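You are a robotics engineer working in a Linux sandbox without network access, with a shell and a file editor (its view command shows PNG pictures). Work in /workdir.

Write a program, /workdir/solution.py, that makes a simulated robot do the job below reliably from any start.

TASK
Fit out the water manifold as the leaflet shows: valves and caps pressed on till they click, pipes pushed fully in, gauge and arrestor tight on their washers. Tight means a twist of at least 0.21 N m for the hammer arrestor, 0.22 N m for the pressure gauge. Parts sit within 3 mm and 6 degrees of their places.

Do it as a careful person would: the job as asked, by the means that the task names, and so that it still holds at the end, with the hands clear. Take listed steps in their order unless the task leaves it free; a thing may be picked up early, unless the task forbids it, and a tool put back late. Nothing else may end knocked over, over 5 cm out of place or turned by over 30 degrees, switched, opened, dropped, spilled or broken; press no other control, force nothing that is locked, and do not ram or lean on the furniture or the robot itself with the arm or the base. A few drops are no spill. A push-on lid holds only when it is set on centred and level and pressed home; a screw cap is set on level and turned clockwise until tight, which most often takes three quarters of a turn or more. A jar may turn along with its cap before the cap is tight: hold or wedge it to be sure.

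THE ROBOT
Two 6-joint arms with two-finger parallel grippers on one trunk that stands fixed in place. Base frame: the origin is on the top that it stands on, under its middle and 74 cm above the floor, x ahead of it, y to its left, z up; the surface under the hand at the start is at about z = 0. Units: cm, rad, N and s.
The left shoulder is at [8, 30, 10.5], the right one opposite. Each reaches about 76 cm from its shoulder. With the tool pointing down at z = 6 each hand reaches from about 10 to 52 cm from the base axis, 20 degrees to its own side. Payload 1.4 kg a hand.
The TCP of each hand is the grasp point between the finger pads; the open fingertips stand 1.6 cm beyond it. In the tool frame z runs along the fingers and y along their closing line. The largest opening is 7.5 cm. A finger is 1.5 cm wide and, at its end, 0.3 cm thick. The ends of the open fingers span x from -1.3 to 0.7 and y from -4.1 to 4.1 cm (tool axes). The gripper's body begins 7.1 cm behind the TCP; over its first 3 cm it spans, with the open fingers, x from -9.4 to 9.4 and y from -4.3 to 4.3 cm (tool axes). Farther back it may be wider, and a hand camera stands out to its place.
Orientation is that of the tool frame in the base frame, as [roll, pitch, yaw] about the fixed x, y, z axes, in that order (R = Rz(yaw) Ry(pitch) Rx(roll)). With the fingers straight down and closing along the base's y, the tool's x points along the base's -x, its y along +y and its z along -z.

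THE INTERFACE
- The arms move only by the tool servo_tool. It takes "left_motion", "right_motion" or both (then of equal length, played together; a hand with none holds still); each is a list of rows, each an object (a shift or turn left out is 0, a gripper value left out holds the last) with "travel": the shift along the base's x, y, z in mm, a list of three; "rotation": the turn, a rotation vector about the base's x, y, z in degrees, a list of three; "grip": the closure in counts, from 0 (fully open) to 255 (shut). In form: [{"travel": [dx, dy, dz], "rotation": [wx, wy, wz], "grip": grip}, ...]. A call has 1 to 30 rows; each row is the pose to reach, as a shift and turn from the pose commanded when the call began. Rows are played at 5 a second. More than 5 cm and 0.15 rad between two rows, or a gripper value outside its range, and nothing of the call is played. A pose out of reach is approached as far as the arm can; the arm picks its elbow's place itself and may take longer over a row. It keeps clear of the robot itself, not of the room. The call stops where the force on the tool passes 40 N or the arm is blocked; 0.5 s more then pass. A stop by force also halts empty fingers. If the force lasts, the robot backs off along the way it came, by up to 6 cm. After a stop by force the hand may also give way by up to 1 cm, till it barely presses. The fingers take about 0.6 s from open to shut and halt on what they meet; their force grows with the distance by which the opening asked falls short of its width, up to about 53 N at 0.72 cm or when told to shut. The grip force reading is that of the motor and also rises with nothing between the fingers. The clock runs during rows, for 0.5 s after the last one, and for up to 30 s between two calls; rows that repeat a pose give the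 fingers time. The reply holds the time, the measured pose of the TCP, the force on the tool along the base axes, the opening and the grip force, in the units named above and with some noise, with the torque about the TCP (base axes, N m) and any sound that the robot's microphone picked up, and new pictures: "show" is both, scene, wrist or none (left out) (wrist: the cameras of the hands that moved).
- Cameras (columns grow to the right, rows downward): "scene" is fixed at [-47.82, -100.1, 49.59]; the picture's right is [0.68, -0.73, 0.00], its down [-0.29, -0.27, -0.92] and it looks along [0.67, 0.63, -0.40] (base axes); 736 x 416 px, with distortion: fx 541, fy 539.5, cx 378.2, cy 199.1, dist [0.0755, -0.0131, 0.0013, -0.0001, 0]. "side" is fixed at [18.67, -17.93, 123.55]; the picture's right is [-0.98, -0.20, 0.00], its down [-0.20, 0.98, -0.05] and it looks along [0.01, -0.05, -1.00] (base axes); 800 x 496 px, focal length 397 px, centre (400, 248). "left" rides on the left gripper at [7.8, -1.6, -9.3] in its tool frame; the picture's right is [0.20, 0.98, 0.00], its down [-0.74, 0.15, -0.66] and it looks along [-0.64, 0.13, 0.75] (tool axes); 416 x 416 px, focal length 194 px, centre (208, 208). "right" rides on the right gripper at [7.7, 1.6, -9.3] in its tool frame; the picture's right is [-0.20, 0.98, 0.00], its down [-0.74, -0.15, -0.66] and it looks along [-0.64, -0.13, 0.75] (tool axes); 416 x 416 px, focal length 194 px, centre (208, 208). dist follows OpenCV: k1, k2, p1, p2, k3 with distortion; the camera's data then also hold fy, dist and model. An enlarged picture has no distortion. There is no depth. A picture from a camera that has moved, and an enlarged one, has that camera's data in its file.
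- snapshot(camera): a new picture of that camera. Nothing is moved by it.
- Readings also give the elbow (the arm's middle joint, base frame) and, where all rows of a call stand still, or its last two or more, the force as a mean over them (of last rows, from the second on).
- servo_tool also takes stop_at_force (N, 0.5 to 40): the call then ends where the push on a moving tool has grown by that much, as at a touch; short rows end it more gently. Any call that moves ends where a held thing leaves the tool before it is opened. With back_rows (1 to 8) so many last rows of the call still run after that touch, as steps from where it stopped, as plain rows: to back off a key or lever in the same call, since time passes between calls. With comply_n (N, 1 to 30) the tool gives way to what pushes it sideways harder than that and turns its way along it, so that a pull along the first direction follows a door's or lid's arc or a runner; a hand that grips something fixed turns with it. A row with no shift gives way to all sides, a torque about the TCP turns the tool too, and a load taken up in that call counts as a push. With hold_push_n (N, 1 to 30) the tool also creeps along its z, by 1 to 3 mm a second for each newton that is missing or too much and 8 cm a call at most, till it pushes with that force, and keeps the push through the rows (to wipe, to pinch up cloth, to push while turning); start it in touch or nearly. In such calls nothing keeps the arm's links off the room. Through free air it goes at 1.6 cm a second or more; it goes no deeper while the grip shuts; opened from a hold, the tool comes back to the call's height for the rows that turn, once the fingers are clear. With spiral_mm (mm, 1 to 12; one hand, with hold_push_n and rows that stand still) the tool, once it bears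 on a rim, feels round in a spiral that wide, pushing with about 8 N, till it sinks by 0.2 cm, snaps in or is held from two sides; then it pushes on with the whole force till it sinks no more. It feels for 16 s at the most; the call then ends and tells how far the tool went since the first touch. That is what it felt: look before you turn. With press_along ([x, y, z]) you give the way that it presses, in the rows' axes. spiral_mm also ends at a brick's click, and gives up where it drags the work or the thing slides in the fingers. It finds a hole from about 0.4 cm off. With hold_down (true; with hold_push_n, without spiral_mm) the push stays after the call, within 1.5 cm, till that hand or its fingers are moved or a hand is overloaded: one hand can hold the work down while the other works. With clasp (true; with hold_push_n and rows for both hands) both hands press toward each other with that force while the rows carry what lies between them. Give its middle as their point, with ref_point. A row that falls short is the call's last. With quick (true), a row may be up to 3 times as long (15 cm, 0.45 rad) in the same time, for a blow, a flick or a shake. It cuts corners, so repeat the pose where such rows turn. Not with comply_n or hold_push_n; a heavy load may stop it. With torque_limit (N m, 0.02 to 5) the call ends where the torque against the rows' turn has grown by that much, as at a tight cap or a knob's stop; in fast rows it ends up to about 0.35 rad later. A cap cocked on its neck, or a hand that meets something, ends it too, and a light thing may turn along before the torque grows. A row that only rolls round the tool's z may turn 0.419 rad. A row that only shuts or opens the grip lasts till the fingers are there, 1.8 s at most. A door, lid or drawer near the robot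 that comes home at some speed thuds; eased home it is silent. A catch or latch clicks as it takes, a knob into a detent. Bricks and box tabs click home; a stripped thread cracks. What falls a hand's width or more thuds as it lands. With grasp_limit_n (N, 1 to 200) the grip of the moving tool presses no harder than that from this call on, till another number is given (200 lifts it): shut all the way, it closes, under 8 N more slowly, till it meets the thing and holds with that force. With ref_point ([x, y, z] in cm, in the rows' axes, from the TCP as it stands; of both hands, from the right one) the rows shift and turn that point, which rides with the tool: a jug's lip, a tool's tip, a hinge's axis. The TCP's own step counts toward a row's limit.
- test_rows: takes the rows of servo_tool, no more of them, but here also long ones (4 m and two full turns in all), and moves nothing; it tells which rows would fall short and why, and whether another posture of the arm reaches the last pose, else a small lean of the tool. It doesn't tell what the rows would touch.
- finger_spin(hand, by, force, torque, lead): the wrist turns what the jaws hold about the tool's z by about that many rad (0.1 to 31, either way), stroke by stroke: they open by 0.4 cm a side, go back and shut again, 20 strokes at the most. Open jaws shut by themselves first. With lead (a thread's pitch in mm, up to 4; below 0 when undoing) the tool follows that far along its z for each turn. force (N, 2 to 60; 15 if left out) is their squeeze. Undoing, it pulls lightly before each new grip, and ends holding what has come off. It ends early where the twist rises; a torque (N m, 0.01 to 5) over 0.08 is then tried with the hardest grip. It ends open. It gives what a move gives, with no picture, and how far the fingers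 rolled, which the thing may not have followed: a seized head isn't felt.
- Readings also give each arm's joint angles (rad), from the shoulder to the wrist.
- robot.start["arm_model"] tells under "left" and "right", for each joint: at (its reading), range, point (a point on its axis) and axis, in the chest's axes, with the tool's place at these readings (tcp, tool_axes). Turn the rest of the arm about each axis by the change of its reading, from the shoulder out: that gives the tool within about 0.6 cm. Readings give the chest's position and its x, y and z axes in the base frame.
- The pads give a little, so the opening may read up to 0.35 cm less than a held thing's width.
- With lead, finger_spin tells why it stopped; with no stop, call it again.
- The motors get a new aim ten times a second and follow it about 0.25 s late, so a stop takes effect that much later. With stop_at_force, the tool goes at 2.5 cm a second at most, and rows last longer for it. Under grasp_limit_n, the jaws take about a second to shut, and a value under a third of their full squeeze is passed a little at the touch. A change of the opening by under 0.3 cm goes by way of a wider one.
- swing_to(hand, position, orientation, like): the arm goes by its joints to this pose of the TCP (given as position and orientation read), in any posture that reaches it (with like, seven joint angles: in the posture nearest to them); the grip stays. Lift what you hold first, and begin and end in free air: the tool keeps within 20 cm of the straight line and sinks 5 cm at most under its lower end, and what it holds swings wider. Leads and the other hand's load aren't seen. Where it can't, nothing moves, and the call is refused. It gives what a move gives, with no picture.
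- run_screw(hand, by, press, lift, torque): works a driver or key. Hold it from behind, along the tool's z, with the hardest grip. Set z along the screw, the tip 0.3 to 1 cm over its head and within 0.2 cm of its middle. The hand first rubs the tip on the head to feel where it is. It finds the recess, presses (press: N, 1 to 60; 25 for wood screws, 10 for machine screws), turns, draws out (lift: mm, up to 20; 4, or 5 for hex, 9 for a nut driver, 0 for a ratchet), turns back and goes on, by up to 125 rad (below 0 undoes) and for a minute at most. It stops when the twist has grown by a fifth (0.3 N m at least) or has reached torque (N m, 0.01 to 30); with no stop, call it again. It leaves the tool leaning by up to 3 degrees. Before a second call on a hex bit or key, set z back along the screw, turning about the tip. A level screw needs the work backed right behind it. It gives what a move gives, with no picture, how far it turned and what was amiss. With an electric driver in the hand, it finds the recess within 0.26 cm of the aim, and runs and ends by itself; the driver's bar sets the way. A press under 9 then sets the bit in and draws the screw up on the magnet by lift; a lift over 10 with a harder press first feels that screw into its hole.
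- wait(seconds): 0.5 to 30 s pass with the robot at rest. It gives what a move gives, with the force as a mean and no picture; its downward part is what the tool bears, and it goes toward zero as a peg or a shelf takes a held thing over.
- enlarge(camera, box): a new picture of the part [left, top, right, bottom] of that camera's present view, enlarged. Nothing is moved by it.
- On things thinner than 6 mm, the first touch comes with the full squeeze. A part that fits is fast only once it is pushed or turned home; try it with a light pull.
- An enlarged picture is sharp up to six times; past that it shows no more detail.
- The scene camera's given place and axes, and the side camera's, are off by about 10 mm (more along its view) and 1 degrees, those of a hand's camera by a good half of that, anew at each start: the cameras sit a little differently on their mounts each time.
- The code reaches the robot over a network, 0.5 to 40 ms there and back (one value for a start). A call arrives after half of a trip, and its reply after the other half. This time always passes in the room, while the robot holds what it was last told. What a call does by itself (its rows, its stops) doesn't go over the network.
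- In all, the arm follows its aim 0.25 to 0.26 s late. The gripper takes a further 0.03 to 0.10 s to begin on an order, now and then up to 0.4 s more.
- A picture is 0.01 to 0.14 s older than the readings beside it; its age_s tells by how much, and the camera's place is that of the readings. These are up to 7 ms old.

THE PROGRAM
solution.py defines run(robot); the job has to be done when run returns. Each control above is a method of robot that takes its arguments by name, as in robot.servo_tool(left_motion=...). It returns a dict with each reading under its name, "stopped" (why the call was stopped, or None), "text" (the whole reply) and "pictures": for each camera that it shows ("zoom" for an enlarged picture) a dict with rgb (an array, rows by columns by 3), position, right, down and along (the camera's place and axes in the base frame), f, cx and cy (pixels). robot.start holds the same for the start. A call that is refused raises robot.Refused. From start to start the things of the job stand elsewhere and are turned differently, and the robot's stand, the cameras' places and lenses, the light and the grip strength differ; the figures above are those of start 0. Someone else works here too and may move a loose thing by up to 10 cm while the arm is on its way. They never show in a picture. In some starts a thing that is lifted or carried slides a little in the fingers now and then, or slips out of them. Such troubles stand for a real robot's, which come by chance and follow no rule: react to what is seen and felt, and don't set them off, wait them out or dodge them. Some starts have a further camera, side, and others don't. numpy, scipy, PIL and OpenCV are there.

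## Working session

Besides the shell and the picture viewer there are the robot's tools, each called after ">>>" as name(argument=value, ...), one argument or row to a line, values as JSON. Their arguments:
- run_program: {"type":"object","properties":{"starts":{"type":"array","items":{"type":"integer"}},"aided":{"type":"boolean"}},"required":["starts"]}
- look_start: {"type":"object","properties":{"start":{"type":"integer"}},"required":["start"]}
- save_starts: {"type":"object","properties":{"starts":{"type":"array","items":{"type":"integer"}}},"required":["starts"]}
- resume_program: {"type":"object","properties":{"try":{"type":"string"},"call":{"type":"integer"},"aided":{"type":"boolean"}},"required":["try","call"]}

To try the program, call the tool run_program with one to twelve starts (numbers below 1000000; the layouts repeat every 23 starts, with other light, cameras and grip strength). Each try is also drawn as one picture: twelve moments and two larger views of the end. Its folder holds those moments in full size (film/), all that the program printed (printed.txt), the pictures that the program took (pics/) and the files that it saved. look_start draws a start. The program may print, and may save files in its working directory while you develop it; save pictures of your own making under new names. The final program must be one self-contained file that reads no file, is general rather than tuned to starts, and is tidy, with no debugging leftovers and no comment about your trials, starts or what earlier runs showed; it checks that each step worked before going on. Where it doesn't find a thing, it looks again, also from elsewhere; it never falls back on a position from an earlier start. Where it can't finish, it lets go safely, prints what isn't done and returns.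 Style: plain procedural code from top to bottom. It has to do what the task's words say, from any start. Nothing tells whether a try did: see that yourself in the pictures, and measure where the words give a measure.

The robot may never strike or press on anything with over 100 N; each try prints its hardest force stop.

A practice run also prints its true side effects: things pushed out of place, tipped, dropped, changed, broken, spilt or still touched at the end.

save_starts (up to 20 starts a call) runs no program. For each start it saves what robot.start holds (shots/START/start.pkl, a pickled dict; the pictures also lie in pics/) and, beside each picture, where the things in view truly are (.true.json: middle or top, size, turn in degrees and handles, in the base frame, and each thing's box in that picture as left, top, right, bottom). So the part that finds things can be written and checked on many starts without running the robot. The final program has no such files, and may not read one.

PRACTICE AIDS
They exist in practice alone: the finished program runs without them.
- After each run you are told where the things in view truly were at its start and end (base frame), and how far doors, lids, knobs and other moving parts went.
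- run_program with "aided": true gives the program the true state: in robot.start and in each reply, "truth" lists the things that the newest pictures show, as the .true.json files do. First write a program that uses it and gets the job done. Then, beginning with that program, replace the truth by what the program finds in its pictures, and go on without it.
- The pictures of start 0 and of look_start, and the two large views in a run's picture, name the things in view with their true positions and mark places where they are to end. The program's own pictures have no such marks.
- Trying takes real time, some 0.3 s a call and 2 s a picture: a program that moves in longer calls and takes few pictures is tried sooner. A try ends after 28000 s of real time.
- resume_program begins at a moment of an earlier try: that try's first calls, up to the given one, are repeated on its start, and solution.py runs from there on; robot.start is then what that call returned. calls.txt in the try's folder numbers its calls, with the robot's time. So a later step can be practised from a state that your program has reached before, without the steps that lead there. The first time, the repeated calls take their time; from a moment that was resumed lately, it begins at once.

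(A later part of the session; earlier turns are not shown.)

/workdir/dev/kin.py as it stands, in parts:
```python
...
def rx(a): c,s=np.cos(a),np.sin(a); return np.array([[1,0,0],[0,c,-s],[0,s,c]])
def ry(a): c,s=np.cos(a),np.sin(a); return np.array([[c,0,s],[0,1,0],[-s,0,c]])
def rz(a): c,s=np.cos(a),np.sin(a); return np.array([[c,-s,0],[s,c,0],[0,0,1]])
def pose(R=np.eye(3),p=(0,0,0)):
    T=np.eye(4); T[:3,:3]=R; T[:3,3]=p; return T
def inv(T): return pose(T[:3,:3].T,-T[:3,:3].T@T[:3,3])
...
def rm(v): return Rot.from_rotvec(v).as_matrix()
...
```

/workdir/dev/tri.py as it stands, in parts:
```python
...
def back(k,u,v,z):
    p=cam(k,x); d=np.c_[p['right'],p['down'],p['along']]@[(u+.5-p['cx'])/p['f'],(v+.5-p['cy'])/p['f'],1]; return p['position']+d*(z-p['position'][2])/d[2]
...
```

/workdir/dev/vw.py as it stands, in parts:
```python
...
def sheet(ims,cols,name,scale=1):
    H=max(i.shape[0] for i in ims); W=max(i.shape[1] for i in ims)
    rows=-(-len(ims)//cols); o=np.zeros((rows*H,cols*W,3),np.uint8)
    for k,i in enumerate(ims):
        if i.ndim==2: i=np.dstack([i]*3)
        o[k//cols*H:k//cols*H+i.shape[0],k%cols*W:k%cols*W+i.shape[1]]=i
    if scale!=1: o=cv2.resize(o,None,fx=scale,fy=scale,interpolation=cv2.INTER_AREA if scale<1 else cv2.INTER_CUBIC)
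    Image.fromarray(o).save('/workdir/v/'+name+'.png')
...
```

```bash
cd /workdir
cat > dev/vis0.py <<'E'
import os
os.environ['OPENBLAS_NUM_THREADS']='1'
import numpy as np, cv2
from itertools import product
from scipy.spatial import ConvexHull
from kin import *
cv2.setNumThreads(1)
def apply(T,X): return np.asarray(X,float)@T[:3,:3].T+T[:3,3]
def turned(profile,T=np.eye(4),sides=36):
    a=np.arange(sides)*2*np.pi/sides
    return apply(T,[(r*np.cos(t),r*np.sin(t),z) for r,z in profile for t in a])
def block(lo,hi,bevel=0.0):
    lo,hi=np.array(lo,float),np.array(hi,float)
    return np.array([c for inset in (1-np.eye(3))*bevel for c in product(*zip(lo+inset,hi-inset))])
def at(x=0,y=0,z=0,R=np.eye(3)): return pose(R,(x,y,z))
def shape(pieces,step=0.2):
    solids,edges=[],[]
    for k,(paint,points) in enumerate(pieces):
        hull=ConvexHull(points); N=hull.equations[:,:3]
        for i,ns in enumerate(hull.neighbors):
            for c,j in enumerate(ns):
                if j>i and N[i]@N[j]<0.99999:
                    a,b=points[np.delete(hull.simplices[i],c)]; L=np.linalg.norm(b-a); n=max(1,round(L/step))
                    if L>0.06: edges+=[np.r_[a+(b-a)*(t+.5)/n,(b-a)/L,N[i],N[j],N[i]@N[j]<0.87,k] for t in range(n)]
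        mid=(points.min(0)+points.max(0))/2
        solids.append((np.unique(hull.equations.round(6),axis=0),mid,np.linalg.norm(points-mid,axis=1).max()))
    e=np.array(edges)
    return {'solids':solids,'edges':e[np.random.default_rng(0).permutation(len(e))]}
def hidden(S,eye,X,margin=0.015):
    out=np.zeros(len(X),bool); D=X-eye; L=np.linalg.norm(D,axis=1); U=D/L[:,None]
    for planes,mid,rad in S['solids']:
        m=mid-eye; t=np.clip(U@m,0,L)
        i=np.flatnonzero((m@m-2*t*(U@m)+t*t<rad*rad)&~out)
        if len(i):
            den=D[i]@planes[:,:3].T; num=-(planes[:,:3]@eye+planes[:,3]+margin)
            t=num/np.where(den==0,1e-12,den)
            out[i]=np.where(den<0,t,0).max(1)<np.where(den>=0,t,1).min(1).clip(max=1)
    return out
def pixels(p,C): return C[...,:2]/np.maximum(C[...,2:],0.1)*p['f']+[p['cx']-.5,p['cy']-.5]
def prepare(p):
    if 'grad' not in p:
        g=np.log(cv2.GaussianBlur(p['rgb'].astype(np.float32),(0,0),0.9)+20)
        p['grad']=[cv2.Sobel(g,-1,1,0,scale=1/8),cv2.Sobel(g,-1,0,1,scale=1/8)]
    return p
def outline(p,S,T,others=(),most=600):
    """T: model->camera"""
    e=S['edges']; eye=inv(T)[:3,3]; v=eye-e[:,:3]; v/=np.linalg.norm(v,axis=1)[:,None]
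    a=(v*e[:,6:9]).sum(1); b=(v*e[:,9:12]).sum(1)
    sil=a*b<0; keep=sil|((a>0.05)&(b>0.05)&(e[:,12]>0))
    C=apply(T,e[:,:3]); uv=pixels(p,C); H,W=p['rgb'].shape[:2]
    i=np.flatnonzero(keep&(C[:,2]>2)&(uv>3).all(1)&(uv<[W-4,H-4]).all(1))[:2*most]
    i=i[~hidden(S,eye,e[i,:3])]
    for O,TO in others:
        i=i[~hidden(O,inv(TO)[:3,3],apply(inv(TO),C[i]),-0.15)]
    i=i[:most]; C=C[i]; uv=uv[i]
    t=pixels(p,C+0.01*e[i,3:6]@T[:3,:3].T)-uv; t/=np.linalg.norm(t,axis=1)[:,None]+1e-12
    return i,C,uv,t[:,::-1]*[1,-1],sil[i]
def search(p,uv,n,L):
    s=np.arange(-L,L+1); xy=(uv[:,None]+n[:,None]*s[None,:,None]).astype(np.float32)
    gx,gy=[cv2.remap(g,xy,None,cv2.INTER_LINEAR) for g in prepare(p)['grad']]
    nx,ny=n[:,0,None,None].astype(np.float32),n[:,1,None,None].astype(np.float32)
    m=np.linalg.norm(gx*nx+gy*ny,axis=2); tang=np.linalg.norm(gx*ny-gy*nx,axis=2)
    c=m[:,1:-1]; peak=(c>m[:,:-2])&(c>=m[:,2:])
    st=np.where(peak,np.maximum(c-1.5*tang[:,1:-1],0),0); st=st*st/(st*st+0.06**2)
    d=s[1:-1]+0.5*(m[:,2:]-m[:,:-2])/np.maximum(2*c-m[:,2:]-m[:,:-2],1e-6)*peak
    k=np.argsort(-st,axis=1)[:,:5]
    return np.take_along_axis(d,k,1),np.take_along_axis(st,k,1)
def jac(p,C,n):
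    return np.c_[n,-(n*C[:,:2]).sum(1)/C[:,2]]*(p['f']/C[:,2:])
def fit(p,S,T,Ls,others=(),sd=(.1,.1,.1,3,3,3),most=600):
    for L in Ls:
        i,C,uv,n,sil=outline(p,S,T,others,most)
        if len(i)<20: return T,0,np.eye(6)
        d,st=search(p,uv,n,L); g=jac(p,C,n); c=C.mean(0); J=np.c_[np.cross(C-c,g),g]; x=np.zeros(6)
        for sg in np.geomspace(L/2,max(0.7,L/6),8):
            w=st*np.exp(-0.5*((d-(J@x)[:,None])/sg)**2); W=w.sum(1); y=(w*d).sum(1)/(W+1e-9); q=W/(W+0.2)*np.where(sil,1,.6)
            A=J.T@(J*q[:,None])/sg**2/10; x=np.linalg.solve(A+np.diag(1/np.square(sd)),J.T@(q*y)/sg**2/10)
        R=rm(x[:3]); T=pose(R,c+x[3:]-R@c)@T
    J=np.c_[np.cross(C,g),g]
    return T,w.max(1).mean(),J.T@(J*q[:,None])
def draw(p,S,T,others=(),im=None,k=2,col=(0,255,0)):
    if im is None: im=cv2.resize(p['rgb'],None,fx=k,fy=k,interpolation=cv2.INTER_CUBIC)
    i,C,uv,n,sil=outline(p,S,T,others,4000)
    for u,s in zip((uv+.5)*k-.5,sil): cv2.circle(im,tuple(int(round(v)) for v in u),1,col if s else (255,0,255),-1)
    return im
def campose(p): return pose(Rot.from_matrix(np.c_[p['right'],p['down'],p['along']]).as_matrix(),p['position'])
def manifold(d):
    P=[('white',block((-d['px'],-d['py'],0),(d['px'],d['py'],d['pz']),0.12))]
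    for s,paint in ((1,'red'),(-1,'blue')):
        P.append((paint,block((d['lx0'],s*d['ly0'],1),(d['lx1'],s*d['ly1'],d['pz']+.01))))
        r=d['tr'];P.append(('copper',turned([(r-.25,d['t0']),(r,d['t0']+.25),(r,d['t1']-.25),(r-.25,d['t1'])],at(z=d['tz'],R=rx(-s*np.pi/2)))))
        for y in (d['c0'],d['c1']):
            for x in (-d['cx'],d['cx']): P.append((paint,block((x-d['cw'],s*y-d['cl'],1),(x+d['cw'],s*y+d['cl'],d['cz']),0.13)))
        for y in (d['s0'],d['s1'],d['s2']):
            P.append(('copper',turned([(d['kr'],4),(d['kr'],d['kz']-.15),(d['kr']-.15,d['kz'])],at(y=s*y))))
            P.append(('copper',turned([(d['sr'],5),(d['sr'],d['sz']-d['sc']),(d['sr']-d['sc'],d['sz'])],at(y=s*y))))
        P.append(('brass',turned([(d['hr'],d['h0']),(d['hr'],d['h1'])],at(y=s*d['b']),6)))
        P.append(('brass',turned([(d['br'],5),(d['br'],d['bz']-.12),(d['bt'],d['bz'])],at(y=s*d['b']))))
    return shape(P,0.3)
def valve(d):
    O=at(z=d['oz'],R=rx(np.pi/2)); r=d['r']; o=d['or']
    return shape([('black',turned([(d['rr']-.08,0),(d['rr'],.08),(d['rr'],d['rz'])])),('brass',turned([(r,d['rz']),(r,d['z']-d['c']),(r-d['c'],d['z'])])),
     ('brass',turned([(d['hr'],5),(d['hr'],d['hz'])],at(R=rz(np.pi/2)),6)),('steel',block((-d['s'],-d['s'],5),(d['s'],d['s'],d['top']))),
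     ('brass',turned([(o,d['o0']),(o,d['o1'])],O)),('black',turned([(d['br'],d['o1']),(d['br'],d['o2']-.1),(d['br']-.1,d['o2'])],O)),('dark',turned([(d['bore'],3),(d['bore'],d['o2']+.01)],O))])
def cap(d): return shape([('black',turned([(d['r'],0),(d['r'],d['z']-d['c']),(d['t'],d['z'])]))])
def washer(d): return shape([('green',turned([(d['r'],0),(d['r'],d['z'])],sides=60)),('hole',turned([(d['i'],0.2),(d['i'],d['z']+.001)],sides=48))])
def gauge(d): return shape([('brass',turned([(d['n'],0),(d['n'],3)])),('black',turned([(d['r']-d['c'],d['z0']),(d['r'],d['z0']+d['c']),(d['r'],d['z']-d['c']),(d['t'],d['z'])],sides=60))])
def arrestor(d): return shape([('brass',turned([(d['n'],0),(d['n'],d['z0'])])),('copper',turned([(d['r'],1),(d['r'],d['z']-d['c']),(d['t'],d['z'])]))])
def handle(d): return shape([('red',block((-d['x'],-d['y'],0),(d['x'],d['y'],d['z']),d['c']))],0.12)
def pipe(d): return shape([('red',turned([(d['r'],-d['l']),(d['r'],d['l'])],at(R=ry(np.pi/2)))),('dark',turned([(d['i'],-d['l']-.001),(d['i'],d['l']+.001)],at(R=ry(np.pi/2))))])
DIM={'manifold':dict(px=4.75,py=25.5,pz=1.5,lx0=-4.4,lx1=-2.6,ly0=8.35,ly1=17.35,tr=1.25,t0=1.6,t1=24.2,tz=3.4,c0=6.6,c1=18.15,cx=1.47,cw=.42,cl=.6,cz=4.4,s0=3.9,s1=9.3,s2=14.7,kr=1.15,kz=5.4,sr=.8,sz=7.6,sc=.12,hr=1.85,h0=4.4,h1=5.6,b=21.5,br=.97,bt=.9,bz=7.25),
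'valve':{'r':1.4,'rr':1.4,'rz':.4,'z':5.4,'c':.2,'hr':.85,'hz':5.8,'s':.32,'top':6.8,'oz':3.8,'or':1.2,'o0':1.35,'o1':3.4,'o2':3.8,'br':1.25,'bore':.87},
'cap':dict(r=1.27,z=2.8,c=.17,t=1.1),'washer':dict(r=1.6,z=.5,i=1.1),'gauge':dict(n=1.5,r=2.7,c=.25,z0=2.2,z=4.4,t=2.4),'arrestor':dict(n=1.52,z0=2,r=1.35,z=8.9,c=.55,t=.8),'handle':dict(x=2,y=.8,z=1.8,c=.3),'pipe':dict(r=.8,l=4.5,i=.55)}
E
cat > /tmp/t.py <<'E'
import sys; sys.path.insert(0,'/workdir/dev')
from vis0 import *; from vw import *
import vis0
P,M,K,X=pickle.load(open('/workdir/dev/fixed2.pkl','rb'))
S={k:getattr(vis0,k)(d) for k,d in DIM.items()}
r=np.radians
W=[('manifold',at(30,-30))]+[('valve',at(*K[k][:2],0,rz(r(a)))) for k,a in (('vA',-133),('vD',-174),('vC',103),('vE',170))]+[('cap',at(*K[k][:2])) for k in ('cA','cB')]+[('washer',at(*K[k][:2],1.5)) for k in ('w1','w2')]+[('gauge',at(*X['gauge'][:2])),('arrestor',at(*X['arr'][:2])),('handle',at(36.5,-3.6,0,rz(r(-74)))),('handle',at(47.8,-3.7,0,rz(r(-123)))),('pipe',at(13.3,-1.4,.8,rz(r(5))))]
ims=[]
for k in ('v','w','ga','m','ar','t1'):
    p=P[k]; im=None
    for n,T in W: im=draw(p,S[n],inv(campose(p))@T,im=im,k=1)
    ims.append(im[:416,:736])
sheet(ims,2,'a')
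D,F=pickle.load(open('/workdir/runs/007_start2/out.pkl','rb'))
sheet([f[1]['rgb'] for f in F[:4]]+[d[1]['pictures']['right']['rgb'] for d in D[:16:4]]+[draw(d[2],S['manifold'],inv(campose(d[2]))@at(30,-30),k=1) for d in D[:16:4]],4,'b')
E
python3 /tmp/t.py
```

```text
(no output)
```

View /workdir/v/a.png

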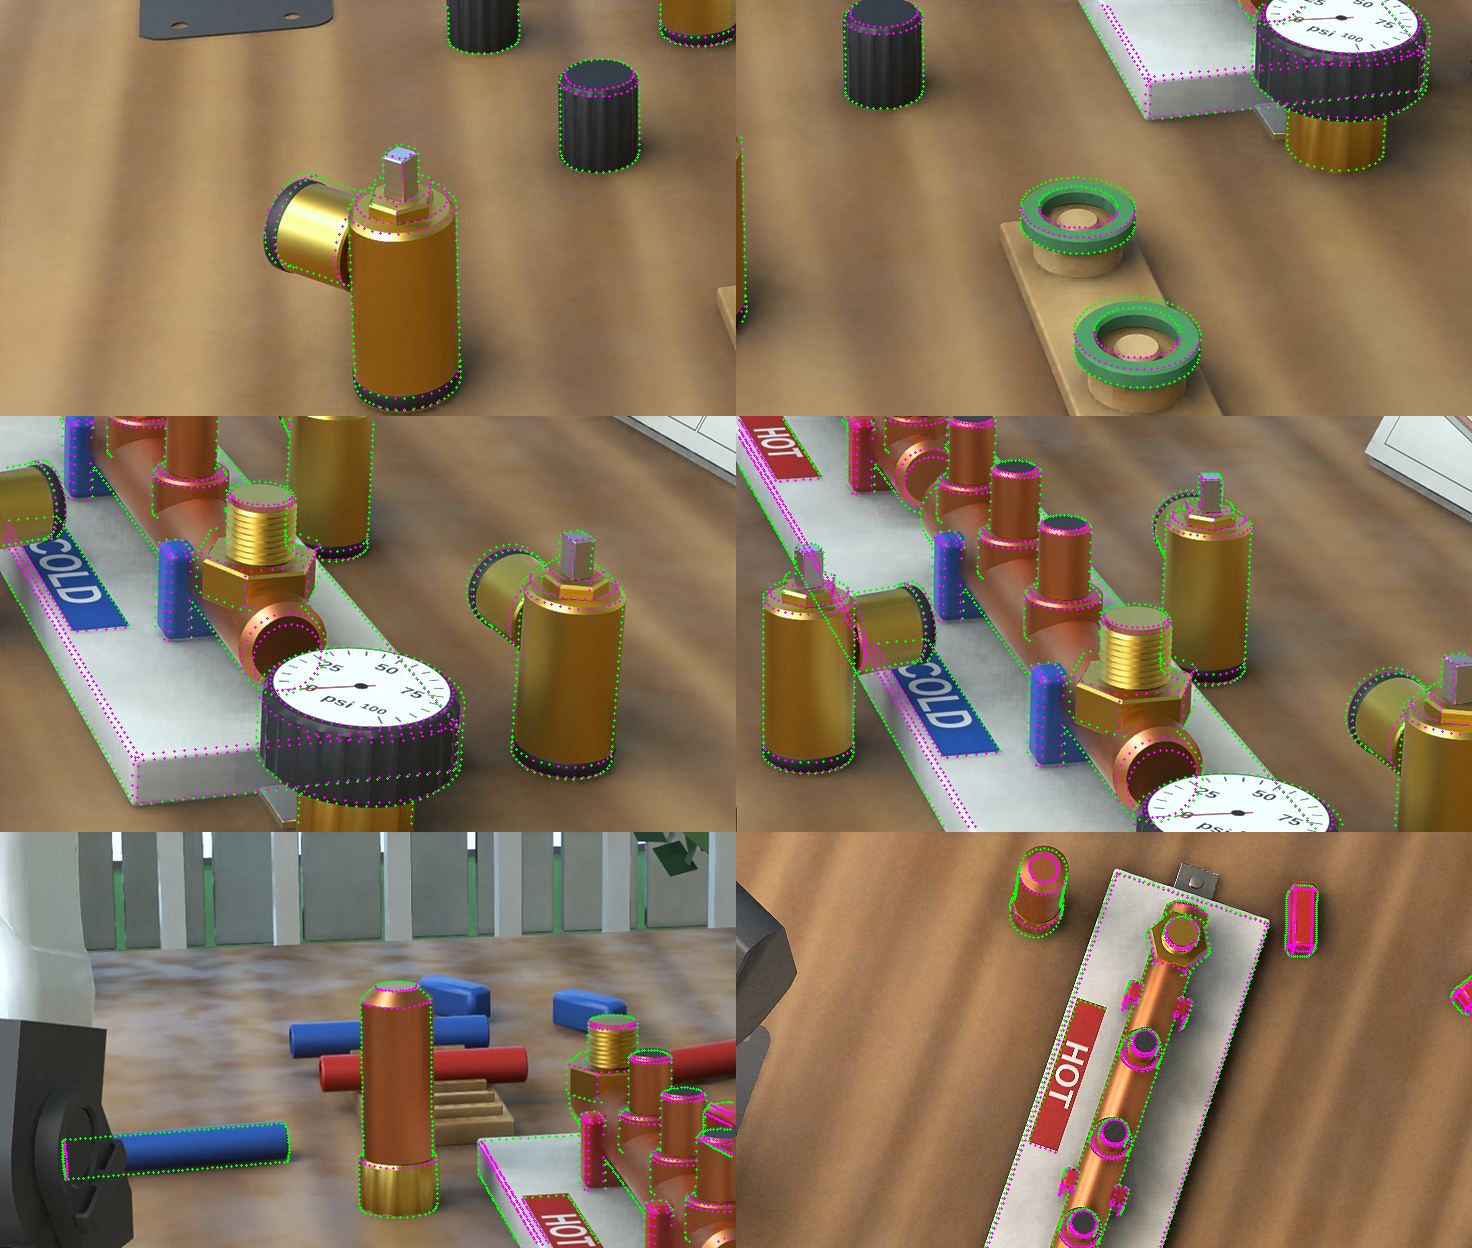

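View /workdir/v/b.png

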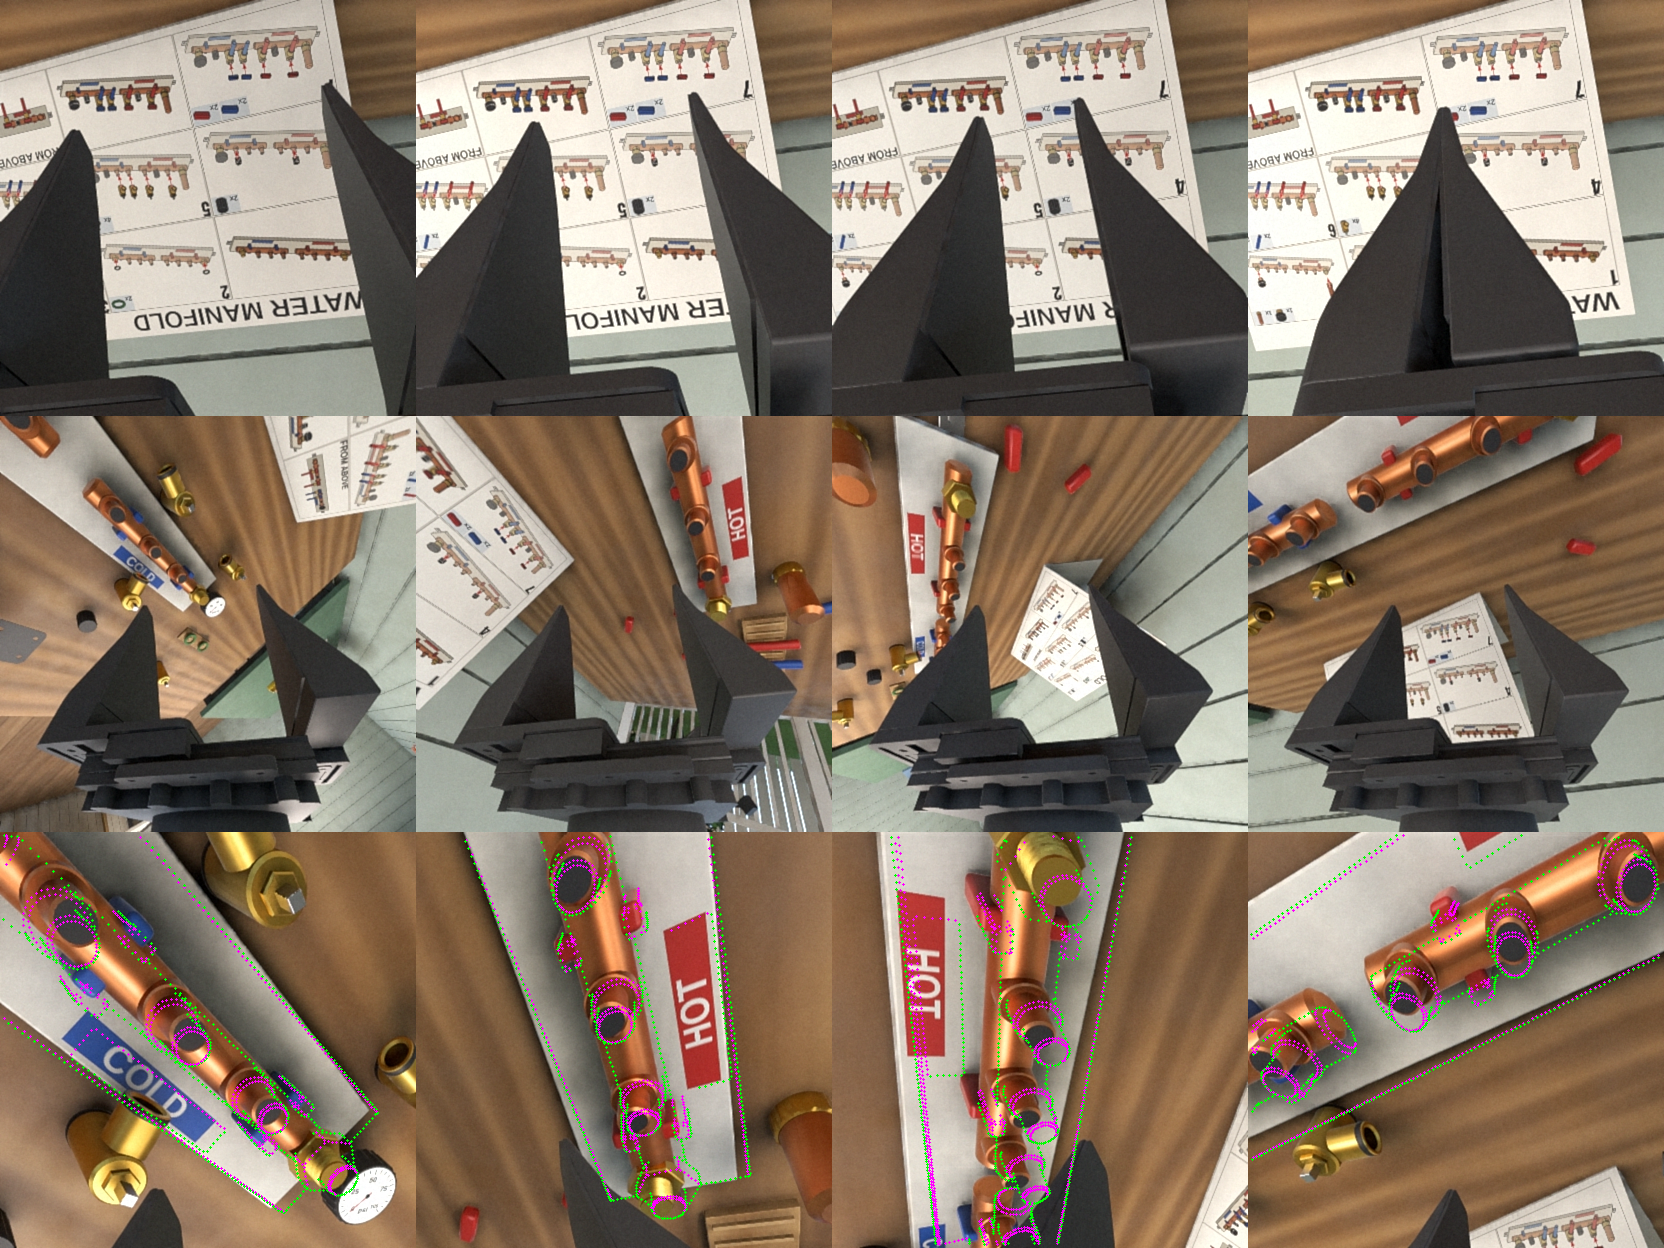

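```bash
cd /workdir; cat > dev/cal1.py <<'E'
import sys,time; sys.path.insert(0,'/workdir/dev')
from vis0 import *; from vw import *
from scipy.optimize import least_squares
np.set_printoptions(precision=2,suppress=True,linewidth=170)
DIM['manifold'].update(kz=5.25,h1=5.45,tz=3.3,bz=7.2,sz=7.55)
S=manifold(DIM['manifold']); M=at(30,-30)
def small(p,k): return dict(rgb=cv2.resize(p['rgb'],None,fx=1/k,fy=1/k,interpolation=cv2.INTER_AREA),f=p['f']/k,cx=p['cx']/k,cy=p['cy']/k)
OUT={}
for s in (1,2,3,4,7,8):
    t=time.time()
    D,F=pickle.load(open(f'/workdir/runs/007_start{s}/out.pkl','rb'))
    Cs=[inv(rd(r,'right'))@campose(p) for q,r,p in D]; C=pose(Rot.from_matrix([c[:3,:3] for c in Cs]).mean().as_matrix(),np.mean([c[:3,3] for c in Cs],0))
    Q=[ik('right',campose(p)@inv(C)) for q,r,p in D]; Ts=[]; sc=[]
    for q,r,p in D[:30]:
        T0=inv(campose(p))@M; ps=small(p,2)
        c=[fit(ps,S,pose(rm([a,b,0]))@T0,[12,8,4],most=300) for a in (-.05,0,.05) for b in (-.05,0,.05)]
        T,w,_=fit(p,S,max(c,key=lambda c:c[1])[0],[8,4]); Ts.append(M@inv(T)); sc.append(w)
    def model(x,q): return fk('right',q+x[:6])@C@pose(rm(x[6:9]),x[9:12])
    def res(x): return np.r_[np.concatenate([np.r_[20*rv(E[:3,:3]),E[:3,3]] for E in (inv(model(x,q))@T for q,T in zip(Q,Ts))]),x[:9]]
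    x=least_squares(res,np.zeros(12),loss='cauchy',f_scale=.3).x
    o=[]
    for (q,r,p),qq in zip(D,Q):
        T,w,I=fit(p,S,inv(model(x,qq))@M,[16,10,6,4,3],most=1200); o.append((qq,M@inv(T),w,q,r['right_wrist_force'],r['right_ft_torque']))
    Ts=[a[1] for a in o]; x=least_squares(res,x,loss='cauchy',f_scale=.3).x; e=res(x)[:-9].reshape(-1,6)
    print(s,np.degrees(x[:9]),x[9:],'rms',1.48*np.median(np.abs(e),0),'score',np.sort([a[2] for a in o])[[0,3,28]],time.time()-t)
    OUT[s]=C,o
pickle.dump(OUT,open('/workdir/dev/cal1.pkl','wb'))
E
python3 dev/cal1.py
cat > dev/ba.py <<'E'
import sys; sys.path.insert(0,'/workdir/dev')
from vis0 import *; from vw import *
from scipy.spatial import cKDTree
def feat(e):
    return np.c_[e[:,:3],3*(e[:,6:9]+e[:,9:12]),3*np.abs(e[:,3:6]),e[:,13]*100]
def refine(build,d,views,Ls,fixed=(),sd=(.1,.1,.1,3,3,3),prior=.15,most=1500):
    """views: list of [p,T,others]"""
    keys=[k for k in d if k not in fixed]
    for L in Ls:
        S=build(d); e=S['edges']; f=feat(e); dX=[]
        for k in keys:
            e2=build({**d,k:d[k]+1e-3})['edges']; dist,j=cKDTree(feat(e2)).query(f); v=(e2[j,:3]-e[:,:3]); v-=e[:,3:6]*(v*e[:,3:6]).sum(1)[:,None]; v/=1e-3; v[np.linalg.norm(v,axis=1)>4]=0; dX.append(v)
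        dX=np.array(dX); A=np.eye(len(keys))/prior**2; b=np.zeros(len(keys)); sc=[]
        for v in views:
            p,T,oth=v; p=dict(p); T,s,_=fit(p,S,T,[L+2,L],oth,sd,most); v[1]=T; sc.append(s)
            i,C,uv,n,sil=outline(p,S,T,oth,most)
            if len(i)<20: continue
            dd,st=search(p,uv,n,L+1); w=st*np.exp(-.5*(dd/(L/3))**2); W=w.sum(1); y=(w*dd).sum(1)/(W+1e-9); q=W/(W+.3)/5
            g=jac(p,C,n); J=np.c_[np.cross(C-C.mean(0),g),g]; K=np.einsum('knj,nj->nk',dX[:,i],g@T[:3,:3])
            JJ=np.linalg.inv(J.T@(J*q[:,None])+np.diag(1/np.square(sd))); KJ=K.T@(J*q[:,None])
            A+=K.T@(K*q[:,None])-KJ@JJ@KJ.T; b+=K.T@(q*y)-KJ@JJ@(J.T@(q*y))
        x=np.linalg.solve(A,b)
        for k,v in zip(keys,x): d[k]+=v
        print(L,'score %.3f'%np.median(sc),'step %.3f'%np.abs(x).max(),flush=True)
    print({k:round(float(v),3) for k,v in d.items()})
    return sc
if __name__=='__main__':
    OUT=pickle.load(open('/workdir/dev/cal1.pkl','rb')); M=at(30,-30); V=[]
    for s in OUT:
        D,F=pickle.load(open(f'/workdir/runs/007_start{s}/out.pkl','rb'))
        V+=[[d[2],inv(o[1])@M,()] for d,o in zip(D,OUT[s][1])]
    d=DIM['manifold']; d.update(kz=5.25,h1=5.45,tz=3.3,bz=7.2,sz=7.55)
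    refine(manifold,d,V[::2],[6,5,4,3,3,3],fixed=['b'])
    S=manifold(d); k=0
    for s in OUT:
        for j,o in enumerate(OUT[s][1]):
            T,w,I=fit(dict(V[k][0]),S,V[k][1],[8,4,3,3],most=1500); k+=1; OUT[s][1][j]=(o[0],M@inv(T),w,*o[3:],I)
    pickle.dump(OUT,open('/workdir/dev/cal2.pkl','wb'))
E
time python3 dev/ba.py
```

```text
1 [-0.19 -0.2   0.69 -0.35  0.1   0.93  0.18 -0.55  0.75] [-0.14 -0.06 -0.67] rms [0.14 0.12 0.09 0.14 0.26 0.1 ] score [0.27 0.3  0.37] 7.117820739746094
2 [ 0.36 -0.23  0.82 -0.42  0.18 -1.05  0.01  0.96 -0.56] [0.16 0.48 0.16] rms [0.12 0.1  0.13 0.2  0.17 0.16] score [0.26 0.29 0.34] 6.707177639007568
3 [-0.72  2.84 -3.91  5.46 -0.41 -0.42  0.29 -0.09 -0.64] [-0.75 -1.03  0.46] rms [0.2  0.3  0.17 0.58 0.63 0.46] score [0.05 0.12 0.27] 6.845848798751831
4 [ 1.45  2.24 -1.96  3.75  3.94  0.17  0.76 -0.64 -0.34] [ 0.42 -0.79  0.73] rms [0.14 0.17 0.2  0.38 0.4  0.4 ] score [0.18 0.23 0.35] 7.6185925006866455
7 [-1.34  0.15  0.22  0.   -2.17  1.7   0.02 -1.27  1.15] [-0.24 -0.43  0.23] rms [0.14 0.16 0.1  0.24 0.2  0.17] score [0.27 0.29 0.34] 6.979196548461914
8 [ 0.29 -1.84  3.28 -3.97  1.21  1.33 -0.08 -1.12  0.79] [-0.01  1.43 -1.12] rms [0.14 0.12 0.09 0.32 0.26 0.31] score [0.27 0.29 0.35] 7.179556846618652
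6 score 0.431 step 0.132
5 score 0.465 step 0.085
4 score 0.467 step 0.059
3 score 0.489 step 0.030
3 score 0.499 step 0.023
3 score 0.504 step 0.012
{'px': 4.841, 'py': 25.552, 'pz': 1.528, 'lx0': -4.373, 'lx1': -2.642, 'ly0': 8.349, 'ly1': 17.261, 'tr': 1.262, 't0': 1.633, 't1': 23.964, 'tz': 3.615, 'c0': 6.613, 'c1': 18.1, 'cx': 1.383, 'cw': 0.461, 'cl': 0.557, 'cz': 4.359, 's0': 3.907, 's1': 9.311, 's2': 14.708, 'kr': 1.224, 'kz': 5.416, 'sr': 0.798, 'sz': 7.601, 'sc': 0.139, 'hr': 1.684, 'h0': 4.23, 'h1': 5.279, 'b': 21.5, 'br': 0.979, 'bt': 0.903, 'bz': 7.176}
real	1m17.069s
user	1m16.421s
sys	0m0.395s
```

```bash
cd /workdir; cat > /tmp/t.py <<'E'
import sys; sys.path.insert(0,'/workdir/dev')
from vis0 import *; from vw import *
from scipy.optimize import least_squares
np.set_printoptions(precision=2,suppress=True,linewidth=170)
d={'px': 4.841, 'py': 25.552, 'pz': 1.528, 'lx0': -4.373, 'lx1': -2.642, 'ly0': 8.349, 'ly1': 17.261, 'tr': 1.262, 't0': 1.633, 't1': 23.964, 'tz': 3.615, 'c0': 6.613, 'c1': 18.1, 'cx': 1.383, 'cw': 0.461, 'cl': 0.557, 'cz': 4.359, 's0': 3.907, 's1': 9.311, 's2': 14.708, 'kr': 1.224, 'kz': 5.416, 'sr': 0.798, 'sz': 7.601, 'sc': 0.139, 'hr': 1.684, 'h0': 4.23, 'h1': 5.279, 'b': 21.5, 'br': 0.979, 'bt': 0.903, 'bz': 7.176}
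S=manifold(d); M=at(30,-30)
OUT=pickle.load(open('/workdir/dev/cal2.pkl','rb')); ims=[]
for s,ks in ((2,(8,12)),(8,(1,5))):
    D,F=pickle.load(open(f'/workdir/runs/007_start{s}/out.pkl','rb'))
    ims+=[draw(D[k][2],S,inv(OUT[s][1][k][1])@M) for k in ks]
sheet(ims,2,'a',.85)
def frames(q):
    R=rz(q[0]); p0=np.array([6,-30,10.5]); p1=p0+R@[2,0,0]; p2=p1+R@ry(q[1])@[0,0,UPPER]; p3=p2+R@ry(q[1]+q[2]-BEND)@[0,0,FORE]
    R3=R@ry(q[1]+q[2]+q[3]); p4=p3+R3@[0,0,NECK]; R5=R3@rx(q[4])@rz(q[5])
    return [p0,p1,p2,p3,p4,p4],[R[:,2],R[:,1],R[:,1],R[:,1],R3[:,0],R5[:,2]],[p1,(p1+p2)/2,(p2+p3)/2,p3+R3@[5,0,5],p4,p4+R5@[.3,0,7]]
def grav(q):
    P,A,G=frames(q); m=[.1,1.4,1,.45,.4,.6]
    return np.array([sum(np.cross(G[k]-P[j],[0,0,-.0981*m[k]])@A[j] for k in range(j,6)) for j in range(6)])
for s,(C,o) in OUT.items():
    G=[grav(a[0]) for a in o]; dr=[np.sign(a[0]-b[0]) for a,b in zip(o,[o[0]]+o)]
    for name,use in (('off',range(15)),('grav',range(21)),('g+sign',range(27)),('all',range(33))):
        use=list(use)
        def res(y):
            x=np.zeros(33); x[use]=y
            return np.r_[np.concatenate([np.r_[20*rv(E[:3,:3]),(E@[0,0,14,1])[:3]-[0,0,14]] for E in (inv(at(*x[12:15])@fk('right',a[0]+x[:6]+x[15:21]*g+x[21:27]*np.tanh(g/.05)+x[27:]*dd)@C@pose(rm(x[6:9]),x[9:12]))@a[1] for a,g,dd in zip(o,G,dr))]),x[:9]*.3,x[15:]*.3]
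        r=least_squares(res,np.zeros(len(use)),loss='soft_l1',f_scale=.05); x=np.zeros(33); x[use]=r.x
        print(s,name,1.48*np.median(np.abs(r.fun[:336].reshape(-1,6)),0))
    print('   off',np.degrees(x[:6]),'cam',np.degrees(x[6:9]),x[9:12],'base',x[12:15],'\n   g',np.degrees(x[15:21]),'sg',np.degrees(x[21:27]),'dir',np.degrees(x[27:]))
E
python3 /tmp/t.py
```

```text
1 off [0.14 0.1  0.06 0.06 0.07 0.09]
1 grav [0.11 0.09 0.06 0.05 0.07 0.09]
1 g+sign [0.11 0.09 0.06 0.05 0.08 0.08]
1 all [0.1  0.08 0.05 0.04 0.07 0.06]
   off [ 0.18  0.03 -0.74  0.29  0.13  1.1 ] cam [ 0.23 -0.68  0.87] [-0.09 -0.03 -0.76] base [-0.23 -0.2  -0.26] 
   g [-0.    0.02  0.2  -0.05 -1.03 -0.03] sg [-0.    0.05 -0.74  0.04  0.12  0.06] dir [-0.15 -0.05 -0.03 -0.03 -0.04 -0.03]
2 off [0.11 0.09 0.05 0.06 0.08 0.09]
2 grav [0.1  0.09 0.04 0.04 0.06 0.06]
2 g+sign [0.1  0.08 0.05 0.05 0.06 0.06]
2 all [0.1  0.08 0.06 0.04 0.05 0.06]
   off [ 0.04 -0.1  -0.69  0.3   0.2  -1.18] cam [ 0.02  1.05 -0.65] [0.11 0.44 0.08] base [-0.09  0.24 -0.24] 
   g [-0.    0.04  0.22  0.05 -0.81  0.01] sg [-0.   -0.03 -0.69  0.05  0.12  0.11] dir [-0.13 -0.03 -0.03 -0.03 -0.03 -0.04]
3 off [0.1  0.12 0.08 0.19 0.16 0.2 ]
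3 grav [0.1  0.08 0.11 0.21 0.15 0.18]
3 g+sign [0.1  0.08 0.1  0.21 0.14 0.18]
3 all [0.09 0.1  0.08 0.18 0.14 0.16]
   off [-0.38  0.46 -2.23  5.76 -0.35 -0.3 ] cam [ 0.15 -0.04 -0.43] [-0.76 -0.25 -0.61] base [ 1.32  0.15 -0.77] 
   g [-0.   -0.06  0.44  0.02 -0.33  0.02] sg [-0.    0.54 -2.23 -0.01  0.1   0.  ] dir [-0.09 -0.12 -0.01 -0.01 -0.02 -0.03]
4 off [0.13 0.11 0.07 0.07 0.1  0.1 ]
4 grav [0.1  0.1  0.07 0.08 0.08 0.1 ]
4 g+sign [0.1  0.1  0.07 0.08 0.07 0.09]
4 all [0.08 0.07 0.09 0.06 0.07 0.1 ]
   off [ 1.16 -0.06 -0.77  4.25  3.79  0.02] cam [ 0.7  -0.47 -0.38] [ 0.31 -0.29 -0.06] base [ 1.35  0.38 -0.67] 
   g [-0.    0.03  0.23  0.1  -1.46  0.07] sg [-0.   -0.04 -0.77  0.01  0.19 -0.05] dir [-0.12 -0.09 -0.03 -0.02 -0.06 -0.07]
7 off [0.08 0.06 0.06 0.05 0.09 0.05]
7 grav [0.07 0.06 0.06 0.06 0.07 0.05]
7 g+sign [0.06 0.07 0.06 0.06 0.07 0.04]
7 all [0.06 0.06 0.05 0.04 0.05 0.05]
   off [-0.41 -0.06 -0.18  0.18 -2.23  2.13] cam [-0.09 -1.57  1.42] [-0.05 -0.47  0.13] base [ 0.   -0.59  0.03] 
   g [-0.    0.05  0.07  0.28 -0.75  0.01] sg [-0.   -0.04 -0.18  0.01  0.2  -0.  ] dir [-0.13 -0.06 -0.02 -0.02 -0.02 -0.05]
8 off [0.07 0.06 0.06 0.09 0.07 0.09]
8 grav [0.08 0.06 0.05 0.08 0.07 0.07]
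8 g+sign [0.08 0.06 0.05 0.08 0.07 0.07]
8 all [0.07 0.04 0.04 0.07 0.06 0.06]
   off [ 0.62 -0.33 -0.42 -2.52  1.32  1.48] cam [-0.02 -1.28  0.84] [ 0.08  0.85 -0.53] base [-1.16 -0.16  0.02] 
   g [-0.    0.05  0.19  0.02  0.31  0.01] sg [-0.   -0.24 -0.42  0.05  0.1   0.24] dir [-0.13 -0.02 -0.01 -0.02 -0.04 -0.03]
```

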